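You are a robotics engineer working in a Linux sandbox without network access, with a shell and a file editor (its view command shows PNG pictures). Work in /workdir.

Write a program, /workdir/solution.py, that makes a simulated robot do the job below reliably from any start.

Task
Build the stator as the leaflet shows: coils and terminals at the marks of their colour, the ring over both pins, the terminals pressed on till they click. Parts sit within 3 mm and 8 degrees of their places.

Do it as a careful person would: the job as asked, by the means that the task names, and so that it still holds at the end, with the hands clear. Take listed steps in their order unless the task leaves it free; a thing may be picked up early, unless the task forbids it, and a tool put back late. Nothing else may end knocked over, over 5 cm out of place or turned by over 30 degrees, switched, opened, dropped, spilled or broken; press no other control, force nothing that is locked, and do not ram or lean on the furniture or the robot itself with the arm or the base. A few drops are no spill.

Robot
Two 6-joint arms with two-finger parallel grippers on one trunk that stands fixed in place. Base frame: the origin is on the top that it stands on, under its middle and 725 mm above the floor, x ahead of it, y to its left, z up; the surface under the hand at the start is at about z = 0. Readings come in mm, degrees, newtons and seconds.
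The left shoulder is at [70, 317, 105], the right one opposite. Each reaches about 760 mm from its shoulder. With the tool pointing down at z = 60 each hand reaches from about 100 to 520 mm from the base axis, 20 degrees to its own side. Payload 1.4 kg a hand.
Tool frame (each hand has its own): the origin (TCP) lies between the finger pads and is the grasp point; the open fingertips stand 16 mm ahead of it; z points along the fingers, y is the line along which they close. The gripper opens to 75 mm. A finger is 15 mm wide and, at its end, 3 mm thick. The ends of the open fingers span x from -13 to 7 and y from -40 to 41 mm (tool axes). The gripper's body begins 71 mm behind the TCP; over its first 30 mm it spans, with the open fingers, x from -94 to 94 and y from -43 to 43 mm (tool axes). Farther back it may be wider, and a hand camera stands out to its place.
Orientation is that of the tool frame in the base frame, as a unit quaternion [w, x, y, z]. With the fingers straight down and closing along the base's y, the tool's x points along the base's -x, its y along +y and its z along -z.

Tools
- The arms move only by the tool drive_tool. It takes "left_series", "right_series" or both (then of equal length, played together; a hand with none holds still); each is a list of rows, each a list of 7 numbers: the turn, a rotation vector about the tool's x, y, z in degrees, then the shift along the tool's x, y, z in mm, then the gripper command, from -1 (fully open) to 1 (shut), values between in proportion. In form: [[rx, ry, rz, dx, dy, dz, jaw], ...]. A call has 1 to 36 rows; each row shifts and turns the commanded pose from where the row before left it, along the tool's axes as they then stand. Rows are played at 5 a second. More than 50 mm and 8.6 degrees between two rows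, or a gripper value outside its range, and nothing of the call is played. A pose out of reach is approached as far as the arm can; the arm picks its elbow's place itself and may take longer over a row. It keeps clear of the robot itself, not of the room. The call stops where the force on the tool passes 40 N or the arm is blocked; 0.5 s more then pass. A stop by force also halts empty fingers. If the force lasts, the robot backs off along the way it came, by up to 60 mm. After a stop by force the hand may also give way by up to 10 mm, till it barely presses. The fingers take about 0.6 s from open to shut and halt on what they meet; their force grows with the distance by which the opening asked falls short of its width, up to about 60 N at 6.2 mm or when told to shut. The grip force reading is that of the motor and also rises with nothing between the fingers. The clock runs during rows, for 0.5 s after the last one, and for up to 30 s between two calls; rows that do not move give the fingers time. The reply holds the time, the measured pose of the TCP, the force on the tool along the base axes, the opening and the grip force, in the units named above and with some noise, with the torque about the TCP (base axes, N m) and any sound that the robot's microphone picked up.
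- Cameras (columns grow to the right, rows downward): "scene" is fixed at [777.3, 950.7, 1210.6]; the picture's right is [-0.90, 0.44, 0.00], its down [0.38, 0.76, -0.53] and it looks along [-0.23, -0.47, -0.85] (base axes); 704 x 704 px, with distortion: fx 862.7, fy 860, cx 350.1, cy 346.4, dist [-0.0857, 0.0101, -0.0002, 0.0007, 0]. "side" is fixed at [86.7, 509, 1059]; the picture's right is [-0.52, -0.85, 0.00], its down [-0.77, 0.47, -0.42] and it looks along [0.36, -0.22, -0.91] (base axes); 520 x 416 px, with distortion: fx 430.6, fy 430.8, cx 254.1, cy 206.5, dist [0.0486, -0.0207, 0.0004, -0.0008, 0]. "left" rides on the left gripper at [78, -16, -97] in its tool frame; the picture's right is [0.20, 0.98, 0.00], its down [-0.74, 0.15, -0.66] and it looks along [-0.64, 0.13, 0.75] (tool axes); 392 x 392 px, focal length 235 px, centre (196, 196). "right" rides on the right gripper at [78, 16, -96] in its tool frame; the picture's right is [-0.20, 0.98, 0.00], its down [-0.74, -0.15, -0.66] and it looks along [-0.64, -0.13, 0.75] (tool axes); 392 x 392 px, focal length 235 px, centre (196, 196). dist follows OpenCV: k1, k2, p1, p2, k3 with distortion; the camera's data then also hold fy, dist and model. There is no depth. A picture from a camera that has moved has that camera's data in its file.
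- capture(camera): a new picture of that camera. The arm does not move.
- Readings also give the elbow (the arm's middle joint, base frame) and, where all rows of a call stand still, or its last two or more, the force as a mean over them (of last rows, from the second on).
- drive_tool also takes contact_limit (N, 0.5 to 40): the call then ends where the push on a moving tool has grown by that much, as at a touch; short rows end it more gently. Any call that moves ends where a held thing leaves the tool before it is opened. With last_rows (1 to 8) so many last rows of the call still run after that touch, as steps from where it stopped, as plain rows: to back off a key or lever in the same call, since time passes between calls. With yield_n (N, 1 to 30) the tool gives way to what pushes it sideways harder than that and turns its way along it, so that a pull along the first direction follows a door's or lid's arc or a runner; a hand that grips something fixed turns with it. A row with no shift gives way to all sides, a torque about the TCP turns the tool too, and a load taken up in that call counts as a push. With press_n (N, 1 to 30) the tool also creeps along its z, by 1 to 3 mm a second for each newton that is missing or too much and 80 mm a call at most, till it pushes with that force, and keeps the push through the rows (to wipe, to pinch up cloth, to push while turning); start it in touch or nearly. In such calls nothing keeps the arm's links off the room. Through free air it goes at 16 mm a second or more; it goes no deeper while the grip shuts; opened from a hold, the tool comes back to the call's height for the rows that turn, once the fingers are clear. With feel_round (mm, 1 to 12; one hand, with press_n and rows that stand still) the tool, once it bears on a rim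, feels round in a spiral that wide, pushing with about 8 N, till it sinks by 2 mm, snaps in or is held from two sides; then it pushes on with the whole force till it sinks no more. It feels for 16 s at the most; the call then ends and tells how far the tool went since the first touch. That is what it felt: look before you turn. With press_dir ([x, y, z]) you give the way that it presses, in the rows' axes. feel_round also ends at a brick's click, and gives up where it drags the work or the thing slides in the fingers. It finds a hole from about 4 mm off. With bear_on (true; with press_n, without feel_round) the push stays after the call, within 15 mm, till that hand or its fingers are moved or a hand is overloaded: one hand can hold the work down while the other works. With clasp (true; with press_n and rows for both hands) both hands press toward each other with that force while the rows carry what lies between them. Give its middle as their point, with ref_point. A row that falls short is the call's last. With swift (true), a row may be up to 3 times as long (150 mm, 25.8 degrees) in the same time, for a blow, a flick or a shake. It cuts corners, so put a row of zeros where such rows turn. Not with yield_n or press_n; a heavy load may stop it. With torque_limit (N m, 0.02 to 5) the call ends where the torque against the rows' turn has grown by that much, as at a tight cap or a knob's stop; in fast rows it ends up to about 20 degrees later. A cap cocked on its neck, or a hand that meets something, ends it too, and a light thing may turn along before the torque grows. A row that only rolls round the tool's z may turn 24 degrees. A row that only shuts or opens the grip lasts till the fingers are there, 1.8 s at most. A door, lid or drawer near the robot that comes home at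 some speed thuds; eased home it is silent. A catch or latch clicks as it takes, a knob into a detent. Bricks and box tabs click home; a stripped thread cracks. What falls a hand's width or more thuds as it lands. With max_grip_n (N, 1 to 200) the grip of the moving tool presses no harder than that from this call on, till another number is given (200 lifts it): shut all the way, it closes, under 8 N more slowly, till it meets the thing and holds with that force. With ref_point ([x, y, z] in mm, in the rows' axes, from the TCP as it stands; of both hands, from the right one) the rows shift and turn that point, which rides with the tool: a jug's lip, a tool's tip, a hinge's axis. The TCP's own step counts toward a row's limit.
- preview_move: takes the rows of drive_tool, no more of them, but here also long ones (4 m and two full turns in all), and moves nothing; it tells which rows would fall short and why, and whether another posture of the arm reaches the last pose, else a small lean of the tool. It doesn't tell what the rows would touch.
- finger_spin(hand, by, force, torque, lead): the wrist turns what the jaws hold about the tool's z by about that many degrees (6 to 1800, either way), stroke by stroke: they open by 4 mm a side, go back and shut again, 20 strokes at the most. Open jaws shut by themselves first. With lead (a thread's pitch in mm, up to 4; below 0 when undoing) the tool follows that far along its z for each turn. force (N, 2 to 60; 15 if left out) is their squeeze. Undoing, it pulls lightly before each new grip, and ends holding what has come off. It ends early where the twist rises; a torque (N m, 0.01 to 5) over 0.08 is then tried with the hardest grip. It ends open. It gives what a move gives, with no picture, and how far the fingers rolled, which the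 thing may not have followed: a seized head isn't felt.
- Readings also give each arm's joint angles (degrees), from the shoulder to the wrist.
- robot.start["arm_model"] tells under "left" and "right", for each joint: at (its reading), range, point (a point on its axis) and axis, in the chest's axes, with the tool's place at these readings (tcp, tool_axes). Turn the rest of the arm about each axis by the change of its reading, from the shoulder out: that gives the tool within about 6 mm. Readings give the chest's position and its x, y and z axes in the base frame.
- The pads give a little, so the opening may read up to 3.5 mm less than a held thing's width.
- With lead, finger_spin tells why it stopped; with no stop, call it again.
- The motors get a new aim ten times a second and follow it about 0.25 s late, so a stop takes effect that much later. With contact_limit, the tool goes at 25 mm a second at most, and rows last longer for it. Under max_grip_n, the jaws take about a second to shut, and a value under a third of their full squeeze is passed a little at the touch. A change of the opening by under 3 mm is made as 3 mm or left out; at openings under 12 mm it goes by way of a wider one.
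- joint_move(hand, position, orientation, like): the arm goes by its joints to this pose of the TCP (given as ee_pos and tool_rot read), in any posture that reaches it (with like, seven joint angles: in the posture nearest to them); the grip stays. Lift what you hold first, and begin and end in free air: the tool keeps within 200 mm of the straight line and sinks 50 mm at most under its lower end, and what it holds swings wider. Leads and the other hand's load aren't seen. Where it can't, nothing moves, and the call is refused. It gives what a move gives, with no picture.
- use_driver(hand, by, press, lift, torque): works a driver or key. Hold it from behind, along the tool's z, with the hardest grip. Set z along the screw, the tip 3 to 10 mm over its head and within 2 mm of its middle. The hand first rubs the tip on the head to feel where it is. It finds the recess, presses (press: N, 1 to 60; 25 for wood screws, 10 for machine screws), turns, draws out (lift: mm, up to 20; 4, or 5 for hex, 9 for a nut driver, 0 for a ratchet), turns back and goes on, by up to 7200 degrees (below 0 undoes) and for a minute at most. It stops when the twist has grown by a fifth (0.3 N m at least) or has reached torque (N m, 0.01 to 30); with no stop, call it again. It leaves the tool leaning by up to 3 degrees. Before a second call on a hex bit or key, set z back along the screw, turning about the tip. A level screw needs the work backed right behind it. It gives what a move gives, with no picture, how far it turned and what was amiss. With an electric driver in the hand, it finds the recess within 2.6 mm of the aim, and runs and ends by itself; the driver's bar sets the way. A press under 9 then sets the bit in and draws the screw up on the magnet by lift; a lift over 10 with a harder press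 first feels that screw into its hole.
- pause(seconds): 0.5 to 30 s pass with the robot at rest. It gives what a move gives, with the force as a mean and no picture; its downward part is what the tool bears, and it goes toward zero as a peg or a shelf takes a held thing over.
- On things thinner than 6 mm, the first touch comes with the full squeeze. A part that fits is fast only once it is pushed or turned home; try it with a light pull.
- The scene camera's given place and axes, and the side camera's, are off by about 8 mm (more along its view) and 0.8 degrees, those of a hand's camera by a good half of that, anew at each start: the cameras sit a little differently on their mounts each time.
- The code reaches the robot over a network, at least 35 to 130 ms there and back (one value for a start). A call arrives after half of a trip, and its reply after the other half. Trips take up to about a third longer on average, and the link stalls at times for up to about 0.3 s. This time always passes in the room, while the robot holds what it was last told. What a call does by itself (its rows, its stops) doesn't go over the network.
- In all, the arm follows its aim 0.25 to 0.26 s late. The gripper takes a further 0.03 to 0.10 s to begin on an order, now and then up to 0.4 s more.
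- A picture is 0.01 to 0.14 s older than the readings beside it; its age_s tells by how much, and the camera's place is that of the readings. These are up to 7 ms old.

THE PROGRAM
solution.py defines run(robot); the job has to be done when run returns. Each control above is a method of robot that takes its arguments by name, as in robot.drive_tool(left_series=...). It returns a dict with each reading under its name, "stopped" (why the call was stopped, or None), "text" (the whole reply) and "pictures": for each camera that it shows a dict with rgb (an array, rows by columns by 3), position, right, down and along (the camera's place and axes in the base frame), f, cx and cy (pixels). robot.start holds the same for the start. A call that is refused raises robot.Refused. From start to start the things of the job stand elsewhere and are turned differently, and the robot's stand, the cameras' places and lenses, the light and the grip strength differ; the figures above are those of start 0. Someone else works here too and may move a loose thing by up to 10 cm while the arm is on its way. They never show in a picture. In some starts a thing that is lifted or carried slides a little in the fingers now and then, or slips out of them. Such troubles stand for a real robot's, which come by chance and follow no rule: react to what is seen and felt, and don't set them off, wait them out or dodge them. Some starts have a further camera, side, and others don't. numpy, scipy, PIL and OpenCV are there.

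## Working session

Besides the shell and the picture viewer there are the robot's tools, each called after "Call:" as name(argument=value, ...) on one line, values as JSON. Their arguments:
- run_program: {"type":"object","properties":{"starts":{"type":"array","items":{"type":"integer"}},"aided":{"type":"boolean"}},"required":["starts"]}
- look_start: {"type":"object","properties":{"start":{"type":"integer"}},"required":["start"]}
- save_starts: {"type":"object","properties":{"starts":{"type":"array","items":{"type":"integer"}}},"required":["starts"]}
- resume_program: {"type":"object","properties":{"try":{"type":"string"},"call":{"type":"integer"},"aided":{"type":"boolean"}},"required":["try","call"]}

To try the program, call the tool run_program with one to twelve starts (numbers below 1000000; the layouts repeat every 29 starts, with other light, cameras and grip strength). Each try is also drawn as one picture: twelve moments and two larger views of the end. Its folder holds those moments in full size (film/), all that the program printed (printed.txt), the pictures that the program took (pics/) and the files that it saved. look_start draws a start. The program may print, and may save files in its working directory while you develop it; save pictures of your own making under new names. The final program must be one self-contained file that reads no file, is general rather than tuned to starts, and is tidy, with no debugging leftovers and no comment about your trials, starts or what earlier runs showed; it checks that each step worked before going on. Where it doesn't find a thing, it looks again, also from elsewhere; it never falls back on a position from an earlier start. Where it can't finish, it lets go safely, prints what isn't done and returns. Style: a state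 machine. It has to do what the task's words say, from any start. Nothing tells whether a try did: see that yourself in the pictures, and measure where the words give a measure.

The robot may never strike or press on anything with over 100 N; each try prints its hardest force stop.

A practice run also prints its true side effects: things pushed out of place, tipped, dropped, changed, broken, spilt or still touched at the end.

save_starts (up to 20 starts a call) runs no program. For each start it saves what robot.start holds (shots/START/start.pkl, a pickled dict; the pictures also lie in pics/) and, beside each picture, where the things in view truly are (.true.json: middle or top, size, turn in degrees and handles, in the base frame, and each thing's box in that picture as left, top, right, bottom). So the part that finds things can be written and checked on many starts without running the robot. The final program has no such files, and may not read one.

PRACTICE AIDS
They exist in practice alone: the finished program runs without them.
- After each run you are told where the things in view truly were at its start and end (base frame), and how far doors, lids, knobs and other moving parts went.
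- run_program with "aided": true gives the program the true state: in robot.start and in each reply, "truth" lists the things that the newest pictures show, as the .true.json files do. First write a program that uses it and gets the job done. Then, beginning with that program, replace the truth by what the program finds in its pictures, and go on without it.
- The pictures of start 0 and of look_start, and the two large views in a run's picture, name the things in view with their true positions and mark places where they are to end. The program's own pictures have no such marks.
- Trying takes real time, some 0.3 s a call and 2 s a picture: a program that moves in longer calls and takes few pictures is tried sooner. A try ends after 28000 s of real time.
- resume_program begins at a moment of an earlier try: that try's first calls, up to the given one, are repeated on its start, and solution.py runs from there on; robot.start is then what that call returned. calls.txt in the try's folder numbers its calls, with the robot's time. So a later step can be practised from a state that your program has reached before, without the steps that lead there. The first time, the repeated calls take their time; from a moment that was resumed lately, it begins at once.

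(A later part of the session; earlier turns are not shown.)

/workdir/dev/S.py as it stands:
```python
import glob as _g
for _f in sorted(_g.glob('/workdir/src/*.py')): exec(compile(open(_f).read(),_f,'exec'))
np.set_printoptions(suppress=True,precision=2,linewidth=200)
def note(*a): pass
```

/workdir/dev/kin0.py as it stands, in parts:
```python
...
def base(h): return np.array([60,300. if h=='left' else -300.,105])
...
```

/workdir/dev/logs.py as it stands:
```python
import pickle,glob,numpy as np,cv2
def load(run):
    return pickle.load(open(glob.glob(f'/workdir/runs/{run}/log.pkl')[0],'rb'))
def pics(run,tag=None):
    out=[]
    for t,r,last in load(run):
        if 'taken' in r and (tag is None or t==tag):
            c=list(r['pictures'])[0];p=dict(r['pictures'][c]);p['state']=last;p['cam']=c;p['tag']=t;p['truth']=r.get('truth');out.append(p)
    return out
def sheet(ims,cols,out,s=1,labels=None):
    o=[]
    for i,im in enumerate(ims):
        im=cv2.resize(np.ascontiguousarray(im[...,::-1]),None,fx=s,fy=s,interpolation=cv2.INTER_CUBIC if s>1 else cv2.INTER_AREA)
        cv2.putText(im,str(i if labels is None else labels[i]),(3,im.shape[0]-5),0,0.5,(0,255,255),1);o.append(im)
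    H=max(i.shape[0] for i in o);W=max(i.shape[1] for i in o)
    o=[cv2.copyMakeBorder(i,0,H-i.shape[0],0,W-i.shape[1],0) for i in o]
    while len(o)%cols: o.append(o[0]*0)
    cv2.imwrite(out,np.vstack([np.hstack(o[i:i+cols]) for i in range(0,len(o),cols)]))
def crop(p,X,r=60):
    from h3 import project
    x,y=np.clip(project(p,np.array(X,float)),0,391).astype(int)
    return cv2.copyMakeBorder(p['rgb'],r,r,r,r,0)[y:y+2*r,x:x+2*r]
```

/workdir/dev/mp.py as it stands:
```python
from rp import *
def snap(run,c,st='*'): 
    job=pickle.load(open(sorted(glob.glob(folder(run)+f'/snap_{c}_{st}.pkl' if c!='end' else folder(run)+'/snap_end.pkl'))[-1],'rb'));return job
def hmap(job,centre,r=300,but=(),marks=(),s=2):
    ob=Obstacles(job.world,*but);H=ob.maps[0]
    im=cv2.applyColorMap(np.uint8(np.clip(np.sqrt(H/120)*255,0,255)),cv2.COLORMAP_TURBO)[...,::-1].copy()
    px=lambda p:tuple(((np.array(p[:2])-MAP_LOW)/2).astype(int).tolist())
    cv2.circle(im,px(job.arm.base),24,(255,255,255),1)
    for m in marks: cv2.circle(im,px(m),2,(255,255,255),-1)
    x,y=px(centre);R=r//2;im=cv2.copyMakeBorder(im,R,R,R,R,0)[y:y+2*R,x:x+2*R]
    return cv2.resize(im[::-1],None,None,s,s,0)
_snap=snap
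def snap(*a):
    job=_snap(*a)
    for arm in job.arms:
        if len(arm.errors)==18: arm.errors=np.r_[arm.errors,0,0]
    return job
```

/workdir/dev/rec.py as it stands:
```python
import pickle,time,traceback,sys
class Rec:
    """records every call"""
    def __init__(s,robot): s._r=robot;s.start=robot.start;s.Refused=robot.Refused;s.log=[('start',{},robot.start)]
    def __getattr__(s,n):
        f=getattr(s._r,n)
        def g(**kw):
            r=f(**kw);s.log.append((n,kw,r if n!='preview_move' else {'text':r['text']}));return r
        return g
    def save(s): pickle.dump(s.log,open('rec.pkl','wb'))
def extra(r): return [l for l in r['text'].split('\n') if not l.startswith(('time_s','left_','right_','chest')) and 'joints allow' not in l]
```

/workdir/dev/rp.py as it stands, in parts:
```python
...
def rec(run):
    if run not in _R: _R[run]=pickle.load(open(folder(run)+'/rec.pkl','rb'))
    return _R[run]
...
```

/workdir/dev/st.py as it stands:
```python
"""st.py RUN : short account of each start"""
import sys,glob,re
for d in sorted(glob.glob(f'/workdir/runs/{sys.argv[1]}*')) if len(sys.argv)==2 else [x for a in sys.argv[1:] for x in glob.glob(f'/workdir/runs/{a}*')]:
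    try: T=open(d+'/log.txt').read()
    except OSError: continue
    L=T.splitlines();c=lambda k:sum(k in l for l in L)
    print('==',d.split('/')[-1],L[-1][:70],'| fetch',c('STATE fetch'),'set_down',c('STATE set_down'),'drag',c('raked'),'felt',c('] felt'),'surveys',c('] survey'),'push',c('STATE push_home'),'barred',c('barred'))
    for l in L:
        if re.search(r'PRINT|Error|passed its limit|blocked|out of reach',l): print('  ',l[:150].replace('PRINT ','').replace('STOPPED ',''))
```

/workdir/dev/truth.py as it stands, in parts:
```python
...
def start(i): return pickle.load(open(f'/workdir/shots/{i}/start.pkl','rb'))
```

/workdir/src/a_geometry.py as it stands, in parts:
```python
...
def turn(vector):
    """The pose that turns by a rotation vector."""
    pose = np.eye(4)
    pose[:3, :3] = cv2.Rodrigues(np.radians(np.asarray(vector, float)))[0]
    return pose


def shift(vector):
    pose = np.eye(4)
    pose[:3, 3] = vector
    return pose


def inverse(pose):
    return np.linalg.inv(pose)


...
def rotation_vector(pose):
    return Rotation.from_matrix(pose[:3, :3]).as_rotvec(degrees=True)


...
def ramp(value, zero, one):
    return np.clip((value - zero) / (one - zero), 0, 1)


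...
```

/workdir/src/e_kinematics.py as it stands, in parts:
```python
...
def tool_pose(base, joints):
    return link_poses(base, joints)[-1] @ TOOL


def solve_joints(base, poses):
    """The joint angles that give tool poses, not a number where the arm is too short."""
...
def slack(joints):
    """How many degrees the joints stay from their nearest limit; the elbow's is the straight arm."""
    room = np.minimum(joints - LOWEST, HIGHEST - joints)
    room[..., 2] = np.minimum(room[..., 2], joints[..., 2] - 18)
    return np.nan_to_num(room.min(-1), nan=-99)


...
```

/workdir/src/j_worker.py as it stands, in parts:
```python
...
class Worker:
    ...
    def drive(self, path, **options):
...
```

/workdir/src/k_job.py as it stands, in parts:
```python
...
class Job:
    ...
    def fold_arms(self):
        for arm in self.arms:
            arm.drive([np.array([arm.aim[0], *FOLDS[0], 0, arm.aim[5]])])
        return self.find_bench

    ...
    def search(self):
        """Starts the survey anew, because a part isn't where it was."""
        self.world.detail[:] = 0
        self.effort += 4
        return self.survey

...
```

Call:
run_program(starts=[1,5,7,21])

```text
start 1: the program ran to its end; ended at 1079 s after 913 calls; force stops 0; side effects: none; picture: runs/025_start1/film.png
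truly, at the start (base frame, mm): red coil middle [606.0, 327.0, 31.0], turned -143.0 degrees; red coil middle [326.0, 46.0, 26.0], turned 81.0 degrees; yellow coil middle [425.0, 374.0, 18.0], turned -101.0 degrees; yellow coil middle [162.0, 134.0, 31.0], turned -137.0 degrees; blue coil middle [576.0, 366.0, 31.0], turned -143.0 degrees; blue coil middle [305.0, -61.0, 26.0], turned 76.0 degrees; red coil middle [111.0, 86.0, 31.0], turned -137.0 degrees; red coil middle [280.0, 380.0, 26.0], turned -35.0 degrees; yellow coil middle [146.0, 50.0, 31.0], turned -137.0 degrees; yellow coil middle [636.0, 287.0, 31.0], turned -143.0 degrees; blue coil middle [197.0, 98.0, 31.0], turned -137.0 degrees; blue coil middle [581.0, 244.0, 31.0], turned -143.0 degrees; connection ring middle [725.0, 479.0, 13.0], turned 76.0 degrees; red terminal middle [27.0, 127.0, 8.0], turned 119.0 degrees; yellow terminal middle [147.0, -48.0, 8.0], turned 169.0 degrees; blue terminal middle [283.0, -161.0, 8.0], turned 118.0 degrees
truly, at the end (base frame, mm): red coil middle [405.0, 235.0, 46.0], turned 45.0 degrees; red coil middle [381.0, 249.0, 46.0], turned 75.0 degrees; yellow coil middle [381.0, 148.0, 46.0], turned -75.0 degrees; yellow coil middle [331.0, 235.0, 46.0], turned 135.0 degrees; blue coil middle [418.0, 211.0, 46.0], turned 15.0 degrees; blue coil middle [418.0, 184.0, 46.0], turned -15.0 degrees; red coil middle [353.0, 147.0, 46.0], turned -104.0 degrees; red coil middle [331.0, 161.0, 46.0], turned -134.0 degrees; yellow coil middle [405.0, 161.0, 46.0], turned -46.0 degrees; yellow coil middle [354.0, 248.0, 46.0], turned 105.0 degrees; blue coil middle [317.0, 212.0, 46.0], turned 166.0 degrees; blue coil middle [317.0, 184.0, 46.0], turned -166.0 degrees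; connection ring middle [725.0, 479.0, 13.0], turned 76.0 degrees; red terminal middle [27.0, 127.0, 8.0], turned 119.0 degrees; yellow terminal middle [147.0, -48.0, 8.0], turned 169.0 degrees; blue terminal middle [283.0, -161.0, 8.0], turned 118.0 degrees

start 5: the program ran to its end; ended at 907 s after 743 calls; force stops 0; side effects: none; picture: runs/025_start5/film.png
truly, at the start (base frame, mm): red coil middle [174.0, -64.0, 31.0], turned -45.0 degrees; red coil middle [555.0, -298.0, 26.0], turned 37.0 degrees; yellow coil middle [224.0, -113.0, 31.0], turned -45.0 degrees; yellow coil middle [404.0, -396.0, 31.0], turned -46.0 degrees; blue coil middle [139.0, -99.0, 31.0], turned -45.0 degrees; blue coil middle [612.0, -349.0, 26.0], turned 116.0 degrees; red coil middle [453.0, -446.0, 31.0], turned -46.0 degrees; red coil middle [112.0, -193.0, 26.0], turned 123.0 degrees; yellow coil middle [489.0, -411.0, 31.0], turned -46.0 degrees; yellow coil middle [378.0, -31.0, 26.0], turned -13.0 degrees; blue coil middle [440.0, -361.0, 31.0], turned -46.0 degrees; blue coil middle [259.0, -77.0, 31.0], turned -45.0 degrees; connection ring middle [93.0, 113.0, 13.0], turned 38.0 degrees; red terminal middle [521.0, -579.0, 8.0], turned -28.0 degrees; yellow terminal middle [616.0, -532.0, 8.0], turned 177.0 degrees; blue terminal middle [800.0, -377.0, 8.0], turned 87.0 degrees
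truly, at the end (base frame, mm): red coil middle [405.0, -235.0, 46.0], turned -44.0 degrees; red coil middle [318.0, -185.0, 46.0], turned 164.0 degrees; yellow coil middle [405.0, -160.0, 46.0], turned 44.0 degrees; yellow coil middle [330.0, -235.0, 46.0], turned -136.0 degrees; blue coil middle [354.0, -249.0, 46.0], turned -106.0 degrees; blue coil middle [381.0, -147.0, 46.0], turned 75.0 degrees; red coil middle [419.0, -212.0, 46.0], turned -14.0 degrees; red coil middle [331.0, -161.0, 46.0], turned 135.0 degrees; yellow coil middle [418.0, -184.0, 46.0], turned 14.0 degrees; yellow coil middle [317.0, -211.0, 46.0], turned -165.0 degrees; blue coil middle [382.0, -249.0, 46.0], turned -76.0 degrees; blue coil middle [354.0, -147.0, 46.0], turned 105.0 degrees; connection ring middle [93.0, 113.0, 13.0], turned 38.0 degrees; red terminal middle [521.0, -579.0, 8.0], turned -28.0 degrees; yellow terminal middle [616.0, -532.0, 8.0], turned 177.0 degrees; blue terminal middle [800.0, -377.0, 8.0], turned 87.0 degrees

start 7: the program ran to its end; ended at 925 s after 752 calls; force stops 0; side effects: none; picture: runs/025_start7/film.png
truly, at the start (base frame, mm): red coil middle [185.0, -57.0, 31.0], turned -90.0 degrees; red coil middle [345.0, -362.0, 26.0], turned 128.0 degrees; yellow coil middle [174.0, -177.0, 27.0], turned 173.0 degrees; yellow coil middle [52.0, -509.0, 18.0], turned 155.0 degrees; blue coil middle [87.0, 9.0, 26.0], turned 156.0 degrees; blue coil middle [398.0, -525.0, 26.0], turned -21.0 degrees; red coil middle [48.0, -466.0, 26.0], turned 106.0 degrees; red coil middle [93.0, -147.0, 27.0], turned 38.0 degrees; yellow coil middle [185.0, -548.0, 31.0], turned -90.0 degrees; yellow coil middle [346.0, -39.0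, 26.0], turned 85.0 degrees; blue coil middle [185.0, -478.0, 31.0], turned -90.0 degrees; blue coil middle [306.0, -154.0, 26.0], turned -178.0 degrees; connection ring middle [197.0, 166.0, 13.0], turned -56.0 degrees; red terminal middle [11.0, -530.0, 8.0], turned -8.0 degrees; yellow terminal middle [151.0, -728.0, 8.0], turned -74.0 degrees; blue terminal middle [342.0, -672.0, 8.0], turned 44.0 degrees
truly, at the end (base frame, mm): red coil middle [246.0, -346.0, 46.0], turned -60.0 degrees; red coil middle [193.0, -254.0, 46.0], turned 120.0 degrees; yellow coil middle [265.0, -327.0, 46.0], turned -29.0 degrees; yellow coil middle [168.0, -300.0, 46.0], turned -179.0 degrees; blue coil middle [246.0, -255.0, 46.0], turned 59.0 degrees; blue coil middle [266.0, -274.0, 46.0], turned 30.0 degrees; red coil middle [220.0, -352.0, 46.0], turned -91.0 degrees; red coil middle [220.0, -248.0, 46.0], turned 90.0 degrees; yellow coil middle [175.0, -273.0, 46.0], turned 150.0 degrees; yellow coil middle [273.0, -300.0, 46.0], turned 0.0 degrees; blue coil middle [194.0, -346.0, 46.0], turned -121.0 degrees; blue coil middle [175.0, -327.0, 46.0], turned -151.0 degrees; connection ring middle [220.0, -293.0, 84.0], turned -90.0 degrees; yellow terminal middle [169.0, -300.0, 99.0], turned -138.0 degrees; blue terminal middle [342.0, -672.0, 8.0], turned 44.0 degrees; stator housing middle [220.0, -300.0, 48.0], turned -90.0 degrees

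start 21: the program ran to its end; ended at 584 s after 495 calls; force stops 0; side effects: none; picture: runs/025_start21/film.png
truly, at the start (base frame, mm): red coil middle [487.0, 424.0, 31.0], turned -136.0 degrees; red coil middle [241.0, 79.0, 31.0], turned -137.0 degrees; yellow coil middle [437.0, 376.0, 31.0], turned -136.0 degrees; yellow coil middle [139.0, 249.0, 26.0], turned 21.0 degrees; blue coil middle [452.0, 460.0, 31.0], turned -136.0 degrees; blue coil middle [259.0, -9.0, 26.0], turned -33.0 degrees; red coil middle [121.0, 104.0, 31.0], turned -137.0 degrees; red coil middle [359.0, 358.0, 26.0], turned -6.0 degrees; yellow coil middle [156.0, 68.0, 31.0], turned -137.0 degrees; yellow coil middle [604.0, 238.0, 26.0], turned -72.0 degrees; blue coil middle [207.0, 116.0, 31.0], turned -137.0 degrees; blue coil middle [506.0, 144.0, 26.0], turned 115.0 degrees; connection ring middle [712.0, 462.0, 13.0], turned 71.0 degrees; red terminal middle [2.0, 101.0, 14.0], turned -160.0 degrees; yellow terminal middle [151.0, -22.0, 8.0], turned 120.0 degrees; blue terminal middle [285.0, -58.0, 8.0], turned 5.0 degrees
truly, at the end (base frame, mm): red coil middle [380.0, 249.0, 46.0], turned 72.0 degrees; red coil middle [405.0, 236.0, 46.0], turned 44.0 degrees; yellow coil middle [405.0, 161.0, 46.0], turned -46.0 degrees; yellow coil middle [139.0, 249.0, 26.0], turned 21.0 degrees; blue coil middle [452.0, 460.0, 31.0], turned -136.0 degrees; blue coil middle [259.0, -9.0, 26.0], turned -33.0 degrees; red coil middle [353.0, 148.0, 46.0], turned -103.0 degrees; red coil middle [330.0, 162.0, 46.0], turned -133.0 degrees; yellow coil middle [331.0, 235.0, 46.0], turned 135.0 degrees; yellow coil middle [381.0, 148.0, 46.0], turned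 -75.0 degrees; blue coil middle [207.0, 116.0, 31.0], turned -137.0 degrees; blue coil middle [506.0, 144.0, 26.0], turned 115.0 degrees; connection ring middle [712.0, 462.0, 13.0], turned 71.0 degrees; red terminal middle [2.0, 101.0, 14.0], turned -160.0 degrees; yellow terminal middle [151.0, -22.0, 8.0], turned 120.0 degrees; blue terminal middle [285.0, -58.0, 8.0], turned 5.0 degrees
```

```bash
cd /workdir/dev; python3 st.py 025 | awk '{k=$0; sub(/^ *\[[^]]*\]/,"",k); if (k!=p) print; else n++; p=k}'; for s in 1 5 7 21; do grep -h calibrated -A2 ../runs/025_start$s/log.txt | head -2| cut -c1-260; done
```

```text
== 025_start1 [913 1079s p155] end real 728 cpu 174 | fetch 41 set_down 8 drag 10 felt 0 surveys 5 push 0 barred 0
   [160 221s p38] Trouble: the red coil has slipped out.
   [409 508s p80] Trouble: the yellow coil has slipped out.
   [707 870s p129] Trouble: the ring isn't where it was.
   [910 1074s p155] Not done: 1 x ring not in place.
   [910 1074s p155] Not done: 1 x yellow terminal not in place.
   [910 1074s p155] Not done: 1 x red terminal not in place.
   [910 1074s p155] Not done: 1 x blue terminal not in place.
== 025_start21 [495 584s p90] end real 459 cpu 148 | fetch 26 set_down 2 drag 0 felt 0 surveys 14 push 0 barred 66
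   [292 394s p64] Trouble: there is no clear way.
   [493 582s p90] Not done: 1 x yellow coil not in place.
   [493 582s p90] Not done: 4 x blue coil not in place.
   [493 582s p90] Not done: 1 x ring not in place.
   [493 582s p90] Not done: 1 x yellow terminal not in place.
   [493 582s p90] Not done: 1 x red terminal not in place.
   [493 582s p90] Not done: 1 x blue terminal not in place.
== 025_start5 [743 907s p166] end real 659 cpu 163 | fetch 19 set_down 3 drag 0 felt 0 surveys 14 push 5 barred 4
   [181 274s p47] Trouble: something is under the fingers.
   [191 284s p49] Trouble: the hand was stopped.
   [202 298s p51] Trouble: something is under the fingers.
   [212 309s p53] Trouble: the hand was stopped.
   [741 904s p166] Not done: 1 x ring not in place.
   [741 904s p166] Not done: 1 x yellow terminal not in place.
   [741 904s p166] Not done: 1 x red terminal not in place.
   [741 904s p166] Not done: 1 x blue terminal not in place.
== 025_start7 [751 925s p143] end real 678 cpu 164 | fetch 35 set_down 6 drag 0 felt 0 surveys 7 push 1 barred 2
   [139 178s p35] Trouble: the hand was stopped.
   [603 743s p116] right hand out of reach, approached as far as the arm can: row 2 (row 2: the arm would meet the robot's body;  [ 0.5 -1.   7.2
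   [604 744s p116] right hand out of reach, approached as far as the arm can: row 1 (row 1: the arm would meet the robot's body;  [ 0.6 -0.8  7.8
   [605 745s p116] right hand out of reach, approached as far as the arm can: row 1 (row 1: the arm would meet the robot's body;  [-0.5 -0.8  9.1
   [673 834s p126] right hand out of reach, approached as far as the arm can: row 1 (row 1: the arm would meet the robot's body;  [-4.  -1.8 19.6
   [674 834s p126] right hand out of reach, approached as far as the arm can: row 1 (row 1: the arm would meet the robot's body;  [-3.3 -1.8 19.4
   [687 844s p131] Trouble: there is no way to take the red terminal.
   [743 916s p142] right hand out of reach, approached as far as the arm can: row 5 (row 5: joint 4 at its end (1 is at the shoul [-0.3 -0.7 -0.4
   [747 918s p143] Trouble: there is no way to take the red terminal.
   [749 922s p143] Not done: 1 x red terminal not in place.
   [749 922s p143] Not done: 1 x blue terminal not in place.
[44 59s p14] calibrated 12 [4.4 0.7] 0.73 [-0.    0.61 -0.23  1.74 -1.12 -3.88  0.    0.04  0.08  0.47  0.97  0.    3.06  3.61  1.3  -0.18  0.37  0.06  0.09 -1.09] [ 4.3  4.3  1.2 -0.1  0.1  0.5] [359.5 197.8   0. ]
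[44 59s p14] STATE survey
[44 57s p14] calibrated 11 [3.6 0.4] 0.52 [ 0.01 -0.02  0.43  2.85  0.39  1.86  0.    0.05  0.06  0.64  0.97 -0.   -9.27 -1.55  4.63  0.38  0.25 -0.06 -0.39 -0.66] [-8.6 -2.4  5.2  0.4  0.3 -0.2] [ 352.  -198.4    0. ]
[44 57s p14] STATE survey
[35 51s p11] calibrated 9 [4.5 0.6] 0.78 [-0.    0.21 -0.38  0.71 -3.   -2.75 -0.    0.08  0.13  0.65  0.73  0.   -0.6   2.21  4.88  0.1  -0.11  0.06  0.08 -0.73] [ 0.2  2.6  6.1  0.3 -0.2 -0. ] [ 216.3 -304.4    0. ]
[35 51s p11] STATE survey
[44 59s p14] calibrated 12 [4.2 0.5] 0.74 [-0.   -0.4   0.78  1.83  1.28 -2.55  0.    0.08  0.05  0.35  0.68  0.    0.66  4.15 -7.13 -0.01 -0.18  0.03  0.01 -0.78] [ 1.4  5.  -7.2  0.  -0.2  0.5] [357.  202.8   0. ]
[44 59s p14] STATE survey
```

```bash
cd /workdir/dev; ./lg 025_start1 655 760 "] housing"; echo; ./lg 025_start21 275 330; echo; ./lg 025_start5 165 215 "] housing"
```

```text
[655 804s p120]   lower [0.3 0.  2.7] [0.3 0.1 0.1]
[656 804s p120]   lower [ 0.7 -0.9 -0.2] [1.  1.  0.8]
[657 806s p120] shut 17.90 59. [1.3 0.2 2. ]
[660 808s p121] hold 109.96 [-0.7  0.  -0.2 -0.  -0.6  0.1] 17.90
[660 808s p121] in hand [-0.7  0.  -0.9 -0.  -0.6  0.1]
[660 808s p121] STATE insert_coil
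[664 812s p122] hold 141.07 [ 0.2 -0.1 -0.1 -0.   0.2 -0. ] 17.90
[666 815s p122]   settle [-0.2 -0.2 -4.2 -0.1  0.5  0. ]
[667 817s p122]   settle [-0.2  0.5 -0.2 -0.1  0.2  0.1]
[671 821s p122]   settle [-0.5 -0.6 -0.1  0.1 -0.  -0.2]
[672 821s p123] hold 77.25 [ 0.  -0.  -0.   0.1 -0.1  0.2] 17.90
[673 824s p123]   settle [ 0.4  0.3  0.2 -0.1 -0.1 -0.1]
[673 824s p123] lined up [ 0.4 -0.  34.2 -0.1 -0.  -0.1]
[675 826s p123] in [ 0.1  0.3  6.5 -0.1 -0.   0. ]
[678 829s p123] STATE check_seat
[679 829s p124] MEASURE blue coil [-0.2 -0.1 -0.2  0.5  0.1  0.1] [46, 41, 16, 0, 0, 0]
[679 829s p124] STATE check_coils
[686 838s p126] MEASURE blue coil [ 0.1  0.   0.4 -0.2  0.3 -1.2] [45, 48, 49, 0, 0, 0, 73, 76, 60, 44, 36, 0]
[686 838s p126] MEASURE blue coil [-0.2 -0.2 -0.2  0.6  0.8  0.5] [60, 61, 60, 0, 0, 0, 88, 82, 60, 59, 39, 36]
[686 838s p126] MEASURE yellow coil [ 0.   0.  -0.8 -0.1  0.1  0.1] [132, 132, 110, 0, 0, 0, 142, 110, 38, 0, 0, 0]
[686 838s p126] MEASURE blue coil [-0.  -0.2 -0.2 -0.4  0.2  0. ] [95, 68, 66, 63, 0, 0, 42, 42, 17, 0, 0, 0]
[686 838s p126] MEASURE red coil [ 0.2  0.1 -1.   0.7  0.4  0.3] [157, 156, 79, 79, 0, 0, 88, 88, 88, 0, 0, 0]
[686 838s p126] MEASURE red coil [ 0.3  0.1 -1.4  0.1 -0.5  0.6] [102, 97, 39, 0, 0, 0, 114, 62, 47, 33, 0, 0]
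[686 838s p126] MEASURE yellow coil [-0.1 -0.  -0.9  0.3  0.1 -0.2] [157, 96, 94, 0, 0, 0, 139, 139, 112, 101, 14, 0]
[686 838s p126] MEASURE yellow coil [ 0.3  0.1 -1.5 -0.4  0.1 -0.6] [141, 139, 90, 0, 0, 0, 111, 114, 26, 0, 0, 0]
[686 838s p126] MEASURE red coil [ 0.3 -0.2 -1.2  0.7  0.   1.1] [96, 99, 90, 0, 0, 0, 154, 89, 77, 0, 0, 0]
[686 838s p126] MEASURE blue coil [ 0.1 -0.1 -0.6 -0.   0.3 -0.4] [92, 68, 74, 0, 0, 0, 37, 38, 0, 0, 0, 0]
[686 838s p126] MEASURE red coil [-0.1  0.   0.5 -0.4  0.1  0.2] [156, 157, 99, 75, 0, 0, 130, 129, 51, 0, 0, 0]
[686 838s p126] MEASURE yellow coil [ 0.   0.  -1.1  0.1  0.2  0.5] [143, 82, 81, 0, 0, 0, 73, 84, 85, 44, 0, 0]
[686 838s p126] STATE fetch
[689 847s p127] drag ring [718.6 482.7  -0.1] [-120.    -1.1    0. ] [694.8 481.1  15.3] [ 13.4  70.3  28.3  45.3  -3.4 -93.2]
[692 854s p128] drag ring [724.3 481.2  -0. ] [-120.    -0.5    0. ] [699.5 479.6  14.6] [ 13.3  64.7  41.7  33.5  -4.  -93. ]
[696 858s p128]   settle [-1.3  0.1 -3.1 -0.   0.3  0. ]
[698 860s p128] STOPPED row 2 (left hand) [-5.  -0.4 -0.6]
[698 860s p128]   down row 2 (left hand)s on the row's line, as far along as the tool got [-1.2 -0.6 20.1  0.1  0.2 -0.1]
[700 865s p128]   raked [-119.3   -2.2   13.9   -0.1    0.6    0.2] [ 1.   0.8 -1.4]
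[703 867s p128] STATE fetch
[707 870s p129] PRINT Trouble: the ring isn't where it was.
[707 870s p129] STATE recover
[709 872s p129] STATE fetch
[712 873s p130] drag ring [722.3 481.8  -0.1] [-120.    -0.7    0. ] [698.5 480.3  15.3] [ 13.2  74.1  20.6  49.1  -3.4 -93.2]
[715 875s p131] drag ring [722.6 483.6  -0.2] [-120.   -1.    0.] [697.9 482.   14.6] [ 13.5  64.2  42.6  33.1  -4.  -93. ]
[719 880s p131]   settle [-0.8  0.3 -2.1 -0.   0.1  0.2]
[721 881s p131] STOPPED row 2 (left hand) [-1.1  0.4  0.4]
[721 881s p131]   down row 2 (left hand)s on the row's line, as far along as the tool got [-0.8  0.5 19.3 -0.   0.1  0.2]
[723 887s p131]   raked [-120.8   -2.2   15.1   -0.2    0.4    0.2] [ 1.7 -0.1 -0.4]
[726 889s p131] STATE fetch
[730 892s p132] PRINT Trouble: the ring isn't where it was.
[730 892s p132] STATE recover
[732 894s p132] STATE fetch
[735 896s p133] drag ring [720.2 484.4  -0.1] [-120.    -1.3    0. ] [696.3 482.8  15.3] [ 13.5  72.2  24.5  47.2  -3.4 -93.2]
[738 898s p134] drag ring [721.1 484.6  -0.2] [-120.    -1.3    0. ] [697.3 483.   15.3] [ 13.5  73.4  22.   48.5  -3.4 -93.2]
[742 903s p134]   settle [ 0.2  0.3  2.1 -0.  -0.3  0.1]
[744 904s p134] STOPPED row 2 (left hand) [-2.5 -0.9 -0.3]
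[744 904s p134]   down row 2 (left hand)s on the row's line, as far along as the tool got [-0.4  0.7 27.3  0.5 -2.2 -0. ]
[746 909s p134]   raked [-122.    -3.3   20.5    0.4   -1.3    0.3] [2.2 0.1 0.4]
[749 912s p134] STATE fetch
[753 914s p135] PRINT Trouble: the ring isn't where it was.
[753 914s p135] STATE recover
[755 917s p135] STATE fetch
[758 919s p136] drag ring [720.8 484.1  -0.1] [-120.    -1.2    0. ] [696.9 482.5  15.3] [ 13.4  72.8  23.2  47.8  -3.4 -93.2]

[277 381s p62] hold 122.37 [ 0.2  0.  -0.2 -0.2  0.  -0.2] 18.00
[278 384s p62] lined up [-0.5  0.2 34.1  0.1  0.1 -0.2]
[280 386s p62] in [-0.6 -0.7  6.3 -0.1  0.  -0.1]
[283 390s p62] STATE check_seat
[284 390s p63] MEASURE yellow coil [-0.4  0.1 -0.4 -0.2 -0.5 -0.5] [84, 83, 24, 15, 0, 0]
[288 394s p64] drag yellow coil [126.2 251.3  25.1] [64.1 28.1  0. ] [101.2 234.5  22.8] [-69.8 -17.  145.5  67.9  -9.9 -65.9]
[289 394s p64] STOPPED a posture is barred [0.7 0.1 0.2]
[290 394s p64] STOPPED a posture is barred [0.7 0.1 0.2]
[291 394s p64] STOPPED a posture is barred [0.7 0.1 0.2]
[292 394s p64] STOPPED a posture is barred [0.7 0.1 0.2]
[292 394s p64] PRINT Trouble: there is no clear way.
[292 394s p64] STATE recover
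[294 397s p64] take yellow coil [593.8 245.6  23. ] [-0. -0.  1.] -71.43 152.85 0.00 grasp 19 None 6.02 [416.9  28.  -45.8 -13.3 -44.9  97.7]
[297 401s p65] take yellow coil [593.7 246.9  23.5] [-0.  0.  1.] -71.06 284.04 0.00 grasp 19 None 4.50 [-0.8  0.9  0.4  0.6 -1.3  0.4]
[304 409s p65] shut 17.70 57.5 [ 1.5 -0.8  1.3]
[307 411s p66] hold 224.88 [-0.6  0.5  0.3 -1.4  0.9  0.4] 17.70
[307 411s p66] in hand [ 1.5  0.5  1.3 -1.4  0.9  0.4]
[307 411s p66] STATE set_down
[311 416s p67] hold 244.71 [ 3.  -0.4  3.1  1.2  0.6 -0.5] 17.40
[315 420s p67] STOPPED row 5 (left hand) [ 0.4 -0.6 -0.6]
[315 420s p67] set down True [-2.  -2.4  1.  -0.5  0.4 -0.2] [ 0.4 -0.6 -0.6]
[320 424s p68] take yellow coil [257.9 384.6  26.2] [0. 0. 1.] -0.02 303.13 0.00 grasp 13 1 0.53 [ -2.1   0.8  -5.1 -30.3   0.1   0.1]
[324 432s p69] take yellow coil [257.9 384.2  26. ] [0. 0. 1.] -0.24 156.50 0.00 grasp 13 1 -1.00 [ 0.1  0.  -0.2 -0.7  0.  -0.2]
[330 441s p69] shut 18.00 56.3 [1.  0.5 1. ]

[165 254s p44]   settle [ 0.6  0.2  1.1  0.2 -0.1 -0.1]
[165 254s p44] lined up [ 0.5  0.6 35.1  0.2 -0.  -0.1]
[167 256s p44] in [ 0.3  1.3  6.5  0.2 -0.3  0.1]
[170 260s p44] STATE check_seat
[171 260s p45] MEASURE red coil [ 0.6  0.1  2.8 -0.5 -0.8  0. ] [28, 29, 0, 0, 0, 0]
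[171 260s p45] STATE fetch
[175 267s p46] take red coil [  95.1 -195.6   23.4] [0. 0. 1.] 123.72 54.79 0.00 grasp 34 None 9.54 [-16.9 -47.1  -2.1  16.6   1.1  36.9]
[178 270s p47] take red coil [  96.9 -194.1   26.6] [ 0. -0.  1.] 123.64 47.48 0.00 grasp 34 None 8.00 [ 1.2  1.6  3.1 -0.1 -1.1 -0.1]
[180 274s p47]   settle [ 0.6 -0.1  2.  -0.6 -0.5  1.1]
[181 274s p47] STOPPED a posture is barred [ 0.  -0.4  0.6]
[181 274s p47]   lower [ 0.6 -0.1 20. ] [ 0.  -0.4  0.6]
[181 274s p47] PRINT Trouble: something is under the fingers.
[181 274s p47] STATE recover
[183 276s p47] STATE fetch
[187 280s p48] take red coil [  97.7 -194.8   25.6] [ 0. -0.  1.] 122.59 51.70 0.00 grasp 36 None 9.72 [ 44.3   3.7 -32.1 -15.2  20.4  64.1]
[190 284s p49] take red coil [  97.1 -195.7   26.1] [-0.  0.  1.] 123.53 61.72 0.00 grasp 36 None 8.17 [-0.7 -0.7  0.4 -0.5 -0.   0.9]
[191 284s p49] STOPPED a posture is barred [0.  0.5 1.5]
[191 284s p49] PRINT Trouble: the hand was stopped.
[191 284s p49] STATE recover
[193 287s p49] STATE fetch
[196 290s p50] take red coil [  97.8 -194.8   25.6] [0. 0. 1.] 122.41 60.58 0.00 grasp 32 None 9.72 [ 46.5   1.9 -31.5   5.7  20.4  68. ]
[199 294s p51] take red coil [  97.3 -195.1   26.5] [ 0. -0.  1.] 123.10 53.76 0.00 grasp 32 None 8.17 [-0.6 -0.2  0.9 -0.  -0.3  0.7]
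[201 298s p51]   settle [-0.2 -0.2  0.5 -0.2 -0.2  0.4]
[202 298s p51] STOPPED a posture is barred [ 0.7  0.2 -0.1]
[202 298s p51]   lower [-0.2 -0.2 18.5] [ 0.7  0.2 -0.1]
[202 298s p51] PRINT Trouble: something is under the fingers.
[202 298s p51] STATE recover
[204 300s p51] STATE fetch
[208 304s p52] take red coil [  97.4 -194.9   25.6] [ 0. -0.  1.] 122.74 57.59 0.00 grasp 38 None 10.20 [ 42.6   5.9 -32.6 -25.6  20.5  62.3]
[211 309s p53] take red coil [  96.7 -196.    25.9] [-0.  0.  1.] 123.69 31.71 0.00 grasp 38 None 8.68 [-0.7 -0.4  0.2 -1.4  0.2  0.9]
[212 309s p53] STOPPED a posture is barred [-0.1  1.   1.1]
[212 309s p53] PRINT Trouble: the hand was stopped.
[212 309s p53] STATE recover
[214 312s p53] STATE fetch
```

```bash
cd /workdir/dev; cat > t.py <<'E'
from mp import *
import collections
for run in ('025_start5','025_start21','025_start7'):
    L=rec(run);n=0
    for i,(name,kw,r) in enumerate(L):
        t=r.get('text','')
        if name=='preview_move' and 'fall short: row' in t and n<3: print(run,i,t[:700]);n+=1
        if name=='drive_tool' and 'out of reach' in t and run[-1]=='7': print(run,i,[l for l in t.splitlines() if 'out of reach' in l],r['right_joint angles'])
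    job=snap(run,'end');print(np.array(job.arm.barred).round()[:12])
E
python3 t.py | cut -c1-750; ./lg 025_start7 590 760 "] housing|settle|lower|survey" | head -90
```

```text
025_start5 181 right hand would fall short: row 2, 3, 4 (row 2: the arm would meet the robot's body; short by 5.0 mm and 0.0 degrees; no clear posture reaches the last pose from here)
025_start5 191 right hand would fall short: row 3 (row 3: the arm would meet the robot's body; short by 6.0 mm and 4.0 degrees; no clear posture reaches the last pose from here; it does with the tool turned by [-15.0, 3.0, -2.0] degrees about the base axes)
025_start5 202 right hand would fall short: row 2, 3, 4 (row 2: the arm would meet the robot's body; short by 5.0 mm and 0.0 degrees; no clear posture reaches the last pose from here)
[[ 85. -29. 138.  66.   1.  38.]
 [ 90. -21. 135.  70.  -4.  29.]
 [ 76. -37. 141.  65.   8.  45.]
 [ 95. -10. 131.  73.  -8.  24.]]
025_start21 289 left hand would fall short: row 6, 7 (row 6: the arm would meet the robot's body; short by 14.0 mm and 8.0 degrees; no clear posture reaches the last pose from here)
025_start21 290 left hand would fall short: row 6, 7 (row 6: the arm would meet the robot's body; short by 14.0 mm and 8.0 degrees; no clear posture reaches the last pose from here)
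025_start21 291 left hand would fall short: row 6, 7 (row 6: the arm would meet the robot's body; short by 14.0 mm and 8.0 degrees; no clear posture reaches the last pose from here)
[[-66. -19. 137.  78.  -9. -62.]
 [-66. -19. 137.  78.  -9. -62.]
 [-66. -19. 137.  78.  -9. -62.]
 [-66. -19. 137.  78.  -9. -62.]
 [-65. -20. 137.  77.  -9. -63.]
 [-65. -20. 137.  77.  -9. -63.]
 [-65. -20. 137.  77.  -9. -63.]
 [-65. -20. 137.  77.  -9. -63.]
 [-66. -19. 137.  78.  -9. -62.]
 [-66. -19. 137.  78.  -9. -62.]
 [-66. -19. 137.  78.  -9. -62.]
 [-66. -19. 137.  78.  -9. -62.]]
025_start7 139 right hand would fall short: row 1, 2, 3 (row 1: the arm would meet the robot's body; short by 6.0 mm and 0.0 degrees; no clear posture reaches the last pose from here; it does with the tool turned by [-10.0, 11.0, 3.0] degrees about the base axes)
025_start7 603 ["right hand out of reach, approached as far as the arm can: row 2 (row 2: the arm would meet the robot's body; short by 0.0 mm and 0.0 degrees)"] [0.4, -40.4, 0.0, 133.5, 75.1, 81.7, -30.4]
025_start7 604 ["right hand out of reach, approached as far as the arm can: row 1 (row 1: the arm would meet the robot's body; short by 0.0 mm and 0.0 degrees)"] [0.4, -40.6, 0.0, 133.7, 75.0, 81.7, -30.4]
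025_start7 605 ["right hand out of reach, approached as far as the arm can: row 1 (row 1: the arm would meet the robot's body; short by 0.0 mm and 0.0 degrees)"] [0.4, -40.6, 0.0, 133.7, 74.9, 81.7, -30.4]
025_start7 673 ["right hand out of reach, approached as far as the arm can: row 1 (row 1: the arm would meet the robot's body; short by 0.0 mm and 0.0 degrees)"] [9.4, -43.6, 0.0, 132.5, 74.0, 76.8, -35.1]
025_start7 674 ["right hand out of reach, approached as far as the arm can: row 1 (row 1: the arm would meet the robot's body; short by 0.0 mm and 0.0 degrees)"] [9.4, -43.6, 0.0, 132.5, 74.0, 76.8, -35.1]
025_start7 713 right hand would fall short: row 3 (row 3: joint 4 at its end (1 is at the shoulder); short by 6.0 mm and 0.0 degrees; no clear posture reaches the last pose from here; it does with the tool turned by [14.0, -3.0, -4.0] degrees about the base axes)
025_start7 743 ['right hand out of reach, approached as far as the arm can: row 5 (row 5: joint 4 at its end (1 is at the shoulder); short by 3.0 mm and 0.0 degrees)'] [32.5, -22.8, 0.0, 114.7, 87.3, 86.9, 63.3]
[[  58.  -43.  143.   72.    9. -109.]
 [   4.  -14.  118.   89.   18.  -60.]]
[590 727s p113] shut 13.70 50.7 [-0.1  0.9  0.1]
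[593 729s p114] hold 44.23 [-0.8 -0.1  0.  -0.1 -0.9  0. ] 13.70
[593 729s p114] in hand [-0.6 -0.1 -1.5 -0.1 -0.9  0. ]
[593 729s p114] STATE fit_terminal
[597 737s p115] hold 42.28 [ 0.2 -0.1 -0.1 -0.   0.5  0. ] 13.70
[600 740s p116] hold 32.98 [-0.  -0.   0.  -0.1  0.2  0. ] 13.70
[600 740s p116] lined up [-0.   0.2 16.6 -0.1 -0.2 -0.2]
[602 742s p116] in [ 0.2 -0.3 -0.1 -0.2 -0.2  0.2]
[603 743s p116] STOPPED right hand out of reach, approached as far as the arm can: row 2 (row 2: the arm would meet the robot's body;  [ 0.5 -1.   7.2]
[603 743s p116] pressed [ 0.7  0.3 -0.6  0.3  0.4 -0. ] 0
[604 744s p116] STOPPED right hand out of reach, approached as far as the arm can: row 1 (row 1: the arm would meet the robot's body;  [ 0.6 -0.8  7.8]
[604 744s p116] pressed [ 0.7  0.3 -0.9  0.3  0.5 -0. ] 0
[605 745s p116] STOPPED right hand out of reach, approached as far as the arm can: row 1 (row 1: the arm would meet the robot's body;  [-0.5 -0.8  9.1]
[605 745s p116] pressed [ 0.6  0.4 -0.9  0.3  0.5 -0. ] 0
[608 748s p116] STATE check_seat
[609 748s p117] MEASURE yellow terminal [ 0.2  0.3  0.9  0.   0.7 -0.1] [39, 27, 13, 0]
[609 748s p117] STATE push_home
[616 757s p117] pushed [-2.6  0.5 -9.4 -0.2 -1.4 -0. ] 1
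[618 758s p117] STATE check_seat
[619 758s p118] MEASURE yellow terminal [ 0.2  0.2 -0.7  0.   0.7 -0. ] [35, 18, 0, 0]
[619 758s p118] STATE fetch
[619 758s p118] take red terminal [   3.2 -531.7    7.6] [1. 0. 0.] -94.90 66.16 0.27 grasp 9 None 10.53 [-167.9 -227.7 -111.1  -46.    -9.4  136.5]
[622 766s p119] take red terminal [   2.8 -531.1    7.6] [1. 0. 0.] -98.14 85.64 0.44 grasp 9 None 8.92 [-0.4  0.6 -0.   0.7 -0.1 -1.5]
[632 779s p119] shut 14.00 50.8 [-0.7 -1.2  2.7]
[635 781s p120] hold 53.14 [ 0.1 -0.1  0.1  0.  -0.5 -0.1] 14.00
[635 781s p120] in hand [-0.5 -0.1  1.5  0.  -0.5 -0.1]
[635 781s p120] STATE set_down
[639 786s p121] hold 32.39 [-0.1 -0.   0.   0.  -0.3 -0. ] 14.00
[642 790s p121] STOPPED row 5 (right hand) [ 0.   0.1 -0.5]
[642 790s p121] set down True [ 0.1 -0.3  1.5 -0.3  0.  -0.1] [ 0.   0.1 -0.5]
[647 794s p122] STATE fetch
[647 794s p122] take red terminal [  20.4 -629.1   14. ] [-0. -0.  1.] 0.01 67.24 0.73 grasp 3 9 0.84 [ -7.6  -1.2  -0.9  -0.  -33.1   0. ]
[651 802s p123] take red terminal [  22.6 -629.7   14. ] [-0.  0.  1.] 8.53 51.37 0.68 grasp 3 9 -0.69 [ 2.2 -0.8  0.   0.   0.1 -1.5]
[657 813s p123] shut 13.70 51.4 [-0.7  0.3  0.9]
[660 815s p124] hold 39.24 [ 0.3 -0.1  0.1 -0.  -0.3  0. ] 13.70
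[660 815s p124] in hand [ 0.3 -0.1 -0.1 -0.  -0.3  0. ]
[660 815s p124] STATE fit_terminal
[664 823s p125] hold 23.60 [-2.7 -1.1  4.8  0.2  1.2 -0. ] 13.70
[667 826s p126] hold 25.83 [-0.9  0.3 -0.2  0.1  4.6 -0. ] 13.70
[669 829s p126] lined up [ 0.1 -0.2 14.9 -0.1 -0.3  0.3]
[671 831s p126] STOPPED row 5 (right hand) [ 0.4 -0.9 -0.2]
[671 831s p126] in [ 0.4 -1.1  5.7 -0.   0.1  0.2]
[672 833s p126] pressed [ 1.2 -1.   5.   0.7  1.2 -0.6] 0
[673 834s p126] STOPPED right hand out of reach, approached as far as the arm can: row 1 (row 1: the arm would meet the robot's body;  [-4.  -1.8 19.6]
[673 834s p126] pressed [ 1.2 -1.1  4.8  0.8  1.4 -0.6] 0
[674 834s p126] STOPPED right hand out of reach, approached as far as the arm can: row 1 (row 1: the arm would meet the robot's body;  [-3.3 -1.8 19.4]
[674 834s p126] pressed [ 1.1 -1.   4.8  0.8  1.5 -0.6] 0
[677 838s p126] STATE check_seat
[678 838s p127] MEASURE red terminal [ 0.   0.  -3.   0.1 -0.1  0. ] [0, 0, 0, 0]
[682 841s p128] MEASURE red terminal [ 0.   0.  -0.1 -0.1  0.1  0. ] [0, 0, 0, 0]
[682 841s p128] STATE search
[687 844s p131] STATE fetch
[687 844s p131] PRINT Trouble: there is no way to take the red terminal.
[687 844s p131] STATE recover
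[689 846s p131] STATE fetch
[692 849s p132] PRINT Trouble: there is no way to take the red terminal.
[692 849s p132] STATE recover
[694 851s p132] STATE fetch
[697 857s p133] PRINT Trouble: there is no way to take the red terminal.
[697 857s p133] STATE recover
[699 860s p133] STATE fetch
[702 862s p134] PRINT Trouble: there is no way to take the red terminal.
[702 862s p134] STATE recover
[704 866s p134] STATE fetch
[707 868s p135] PRINT Trouble: there is no way to take the red terminal.
[707 868s p135] STATE recover
[709 871s p135] STATE fetch
[712 877s p136] PRINT Trouble: there is no way to take the red terminal.
[712 877s p136] STATE recover
[713 877s p136] STOPPED a posture is barred [ 1.5  0.7 -0.4]
[713 877s p136] STATE fetch
[716 879s p137] PRINT Trouble: there is no way to take the red terminal.
[716 879s p137] STATE recover
[718 883s p137] STATE fetch
[721 885s p138] PRINT Trouble: there is no way to take the red terminal.
[721 885s p138] STATE recover
[723 888s p138] STATE fetch
[726 894s p139] PRINT Trouble: there is no way to take the red terminal.
[726 894s p139] STATE recover
[728 898s p139] STATE fetch
[731 900s p140] PRINT Trouble: there is no way to take the red terminal.
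[731 900s p140] STATE recover
[733 904s p140] STATE fetch
[736 905s p141] PRINT Trouble: there is no way to take the red terminal.
[736 905s p141] STATE recover
[738 908s p141] STATE fetch
[741 913s p142] PRINT Trouble: there is no way to take the red terminal.
[741 913s p142] STATE recover
[743 916s p142] STOPPED right hand out of reach, approached as far as the arm can: row 5 (row 5: joint 4 at its end (1 is at the shoul [-0.3 -0.7 -0.4]
[743 916s p142] STATE fetch
```

```bash
cd /workdir/dev; cat > ../solution.py <<'E'
import sys;sys.path.insert(0,'/workdir/dev')
from harness import *
def run(robot):
    job=S.Job(robot);job.fold_arms();rng=np.random.default_rng(int(abs(robot.start['left_ee_pos'][1])*10));out=[]
    for arm in job.arms: arm.drive([np.array([50*np.sign(arm.base[1]),*FOLDS[0],0,0])])
    for arm in job.arms:
        arm.drive([np.array([0,*FOLDS[0],0,0])]);n=0
        while n<450:
            swing=rng.uniform(-135,135);z=rng.choice([rng.uniform(12,50),rng.uniform(50,200)]);lean=rng.normal(0,18);tilt=rng.normal(0,15);roll=rng.uniform(-115,115)
            R=turn(-lean*Y)@turn(tilt*X)@turn(roll*Z)@FLIP
            P=np.array([shift(arm.base*[1,1,0])@turn(swing*Z)@shift([r,0,z])@R for r in np.arange(230,10,-7.)])
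            J=solve_joints(arm.base,P);ok=slack(J)>0.5
            if not ok[:8].any(): continue
            a=ok.argmax();b=a+np.argmin(np.r_[ok[a:],False]);J=J[a:b][:30]
            if len(J)<8: continue
            aims=np.vstack([np.linspace(arm.aim,J[0],6)[:-1],J]);P=tool_pose(arm.base,aims);jaw=float(rng.choice([-1,0.1,0.6,1]))
            rows=[[*rotation_vector(m).tolist(),*m[:3,3].tolist(),jaw] for m in inverse(P[:-1])@P[1:]]
            try: t=robot.preview_move(**{arm.side+'_series':rows})['text']
            except robot.Refused as e: t='REFUSED '+str(e)
            out.append((arm.side,aims,jaw,t));n+=1
        arm.drive([np.array([50*np.sign(arm.base[1]),*FOLDS[0],0,0])])
    pickle.dump(out,open('bar.pkl','wb'))
E
```

```text
(no output)
```

Call:
run_program(starts=[7,21], aided=true)

```text
start 7: the program ran to its end; ended at 54 s after 916 calls; force stops 0; side effects: none; picture: runs/026_start7/film.png
truly, at the start (base frame, mm): red coil middle [185.0, -57.0, 31.0], turned -90.0 degrees; red coil middle [345.0, -362.0, 26.0], turned 128.0 degrees; yellow coil middle [174.0, -177.0, 27.0], turned 173.0 degrees; yellow coil middle [52.0, -509.0, 18.0], turned 155.0 degrees; blue coil middle [87.0, 9.0, 26.0], turned 156.0 degrees; blue coil middle [398.0, -525.0, 26.0], turned -21.0 degrees; red coil middle [48.0, -466.0, 26.0], turned 106.0 degrees; red coil middle [93.0, -147.0, 27.0], turned 38.0 degrees; yellow coil middle [185.0, -548.0, 31.0], turned -90.0 degrees; yellow coil middle [346.0, -39.0, 26.0], turned 85.0 degrees; blue coil middle [185.0, -478.0, 31.0], turned -90.0 degrees; blue coil middle [306.0, -154.0, 26.0], turned -178.0 degrees; connection ring middle [197.0, 166.0, 13.0], turned -56.0 degrees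; red terminal middle [11.0, -530.0, 8.0], turned -8.0 degrees; yellow terminal middle [151.0, -728.0, 8.0], turned -74.0 degrees; blue terminal middle [342.0, -672.0, 8.0], turned 44.0 degrees
truly, at the end (base frame, mm): red coil middle [185.0, -57.0, 31.0], turned -90.0 degrees; red coil middle [345.0, -362.0, 26.0], turned 128.0 degrees; yellow coil middle [174.0, -177.0, 27.0], turned 173.0 degrees; yellow coil middle [52.0, -509.0, 18.0], turned 155.0 degrees; blue coil middle [87.0, 9.0, 26.0], turned 156.0 degrees; blue coil middle [398.0, -525.0, 26.0], turned -21.0 degrees; red coil middle [48.0, -466.0, 26.0], turned 106.0 degrees; red coil middle [93.0, -147.0, 27.0], turned 38.0 degrees; yellow coil middle [185.0, -548.0, 31.0], turned -90.0 degrees; yellow coil middle [346.0, -39.0, 26.0], turned 85.0 degrees; blue coil middle [185.0, -478.0, 31.0], turned -90.0 degrees; blue coil middle [306.0, -154.0, 26.0], turned -178.0 degrees; connection ring middle [197.0, 166.0, 13.0], turned -56.0 degrees; red terminal middle [11.0, -530.0, 8.0], turned -8.0 degrees; yellow terminal middle [151.0, -728.0, 8.0], turned -74.0 degrees; blue terminal middle [342.0, -672.0, 8.0], turned 44.0 degrees

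start 21: the program ran to its end; ended at 94 s after 916 calls; force stops 0; side effects: none; picture: runs/026_start21/film.png
truly, at the start (base frame, mm): red coil middle [487.0, 424.0, 31.0], turned -136.0 degrees; red coil middle [241.0, 79.0, 31.0], turned -137.0 degrees; yellow coil middle [437.0, 376.0, 31.0], turned -136.0 degrees; yellow coil middle [139.0, 249.0, 26.0], turned 21.0 degrees; blue coil middle [452.0, 460.0, 31.0], turned -136.0 degrees; blue coil middle [259.0, -9.0, 26.0], turned -33.0 degrees; red coil middle [121.0, 104.0, 31.0], turned -137.0 degrees; red coil middle [359.0, 358.0, 26.0], turned -6.0 degrees; yellow coil middle [156.0, 68.0, 31.0], turned -137.0 degrees; yellow coil middle [604.0, 238.0, 26.0], turned -72.0 degrees; blue coil middle [207.0, 116.0, 31.0], turned -137.0 degrees; blue coil middle [506.0, 144.0, 26.0], turned 115.0 degrees; connection ring middle [712.0, 462.0, 13.0], turned 71.0 degrees; red terminal middle [2.0, 101.0, 14.0], turned -160.0 degrees; yellow terminal middle [151.0, -22.0, 8.0], turned 120.0 degrees; blue terminal middle [285.0, -58.0, 8.0], turned 5.0 degrees
truly, at the end (base frame, mm): red coil middle [487.0, 424.0, 31.0], turned -136.0 degrees; red coil middle [241.0, 79.0, 31.0], turned -137.0 degrees; yellow coil middle [437.0, 376.0, 31.0], turned -136.0 degrees; yellow coil middle [139.0, 249.0, 26.0], turned 21.0 degrees; blue coil middle [452.0, 460.0, 31.0], turned -136.0 degrees; blue coil middle [259.0, -9.0, 26.0], turned -33.0 degrees; red coil middle [121.0, 104.0, 31.0], turned -137.0 degrees; red coil middle [359.0, 358.0, 26.0], turned -6.0 degrees; yellow coil middle [156.0, 68.0, 31.0], turned -137.0 degrees; yellow coil middle [604.0, 238.0, 26.0], turned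 -72.0 degrees; blue coil middle [207.0, 116.0, 31.0], turned -137.0 degrees; blue coil middle [506.0, 144.0, 26.0], turned 115.0 degrees; connection ring middle [712.0, 462.0, 13.0], turned 71.0 degrees; red terminal middle [2.0, 101.0, 14.0], turned -160.0 degrees; yellow terminal middle [151.0, -22.0, 8.0], turned 120.0 degrees; blue terminal middle [285.0, -58.0, 8.0], turned 5.0 degrees
```

```bash
cd /workdir/dev; cat > b1.py <<'E'
from viz import *
import pickle,glob,collections
from logs import sheet
D=[x for f in glob.glob('/workdir/runs/026*/bar.pkl') for x in pickle.load(open(f,'rb'))]
C=collections.Counter();B=[];FREE=[]
for side,aims,jaw,t in D:
    m=re.search(r'fall short: row (\d+)[^(]*\(row \d+: ([^;]*);',t)
    C[(m[2] if m else t[:40]),(int(m[1])>5 if m else None)]+=1
    s=1 if side=='left' else -1
    if m and 'body' in m[2] or m and 'itself' in m[2]:
        k=int(m[1])
        if k>5: B.append((s,jaw,aims[k-1],aims[k]))
    elif not m and 'REF' not in t: FREE.append((s,jaw,aims[-1]))
if __name__=='__main__':
    print(C)
    base=np.array([0,0,105.]);J=np.array([(b[2]+b[3])/2 for b in B]);P=tool_pose(base,J);S_=np.array([b[0] for b in B]);jaw=np.array([b[1] for b in B])
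    r=norm(P[:,:2,3],axis=1);z=P[:,2,3];lean=180-J[:,1:4].sum(1);print(len(B))
    im=np.full((800,1600,3),255,np.uint8)
    def plot(x,y,c,ox,oy,xr,yr,cr):
        col=cv2.applyColorMap(np.uint8(255*ramp(c,*cr))[None],cv2.COLORMAP_TURBO)[0]
        for a,b,k in zip(x,y,col): cv2.circle(im,(int(ox+780*ramp(a,*xr)),int(oy+390-380*ramp(b,*yr))),3,k[::-1].tolist(),-1)
        cv2.rectangle(im,(ox,oy),(ox+799,oy+399),(0,0,0))
    plot(J[:,0],r,z,0,0,(-150,150),(0,200),(0,200))
    k=(abs(lean)<10)&(abs(J[:,4])<12)
    plot(J[k,5]*S_[k],r[k],z[k],800,0,(-120,120),(0,200),(0,200))
    plot(z[k],r[k],abs(J[k,5]),0,400,(0,200),(0,200),(0,120))
    plot(lean,r,jaw,800,400,(-50,50),(0,200),(-1,1))
    cv2.imwrite('/workdir/v/a.png',im[...,::-1])
E
rm -f ../v/a.png; python3 b1.py
```

```text
Counter({("the arm would meet the robot's body", True): 1251, ("the arm would meet the robot's body", False): 291, ('every row is in reach', None): 258})
1251
```

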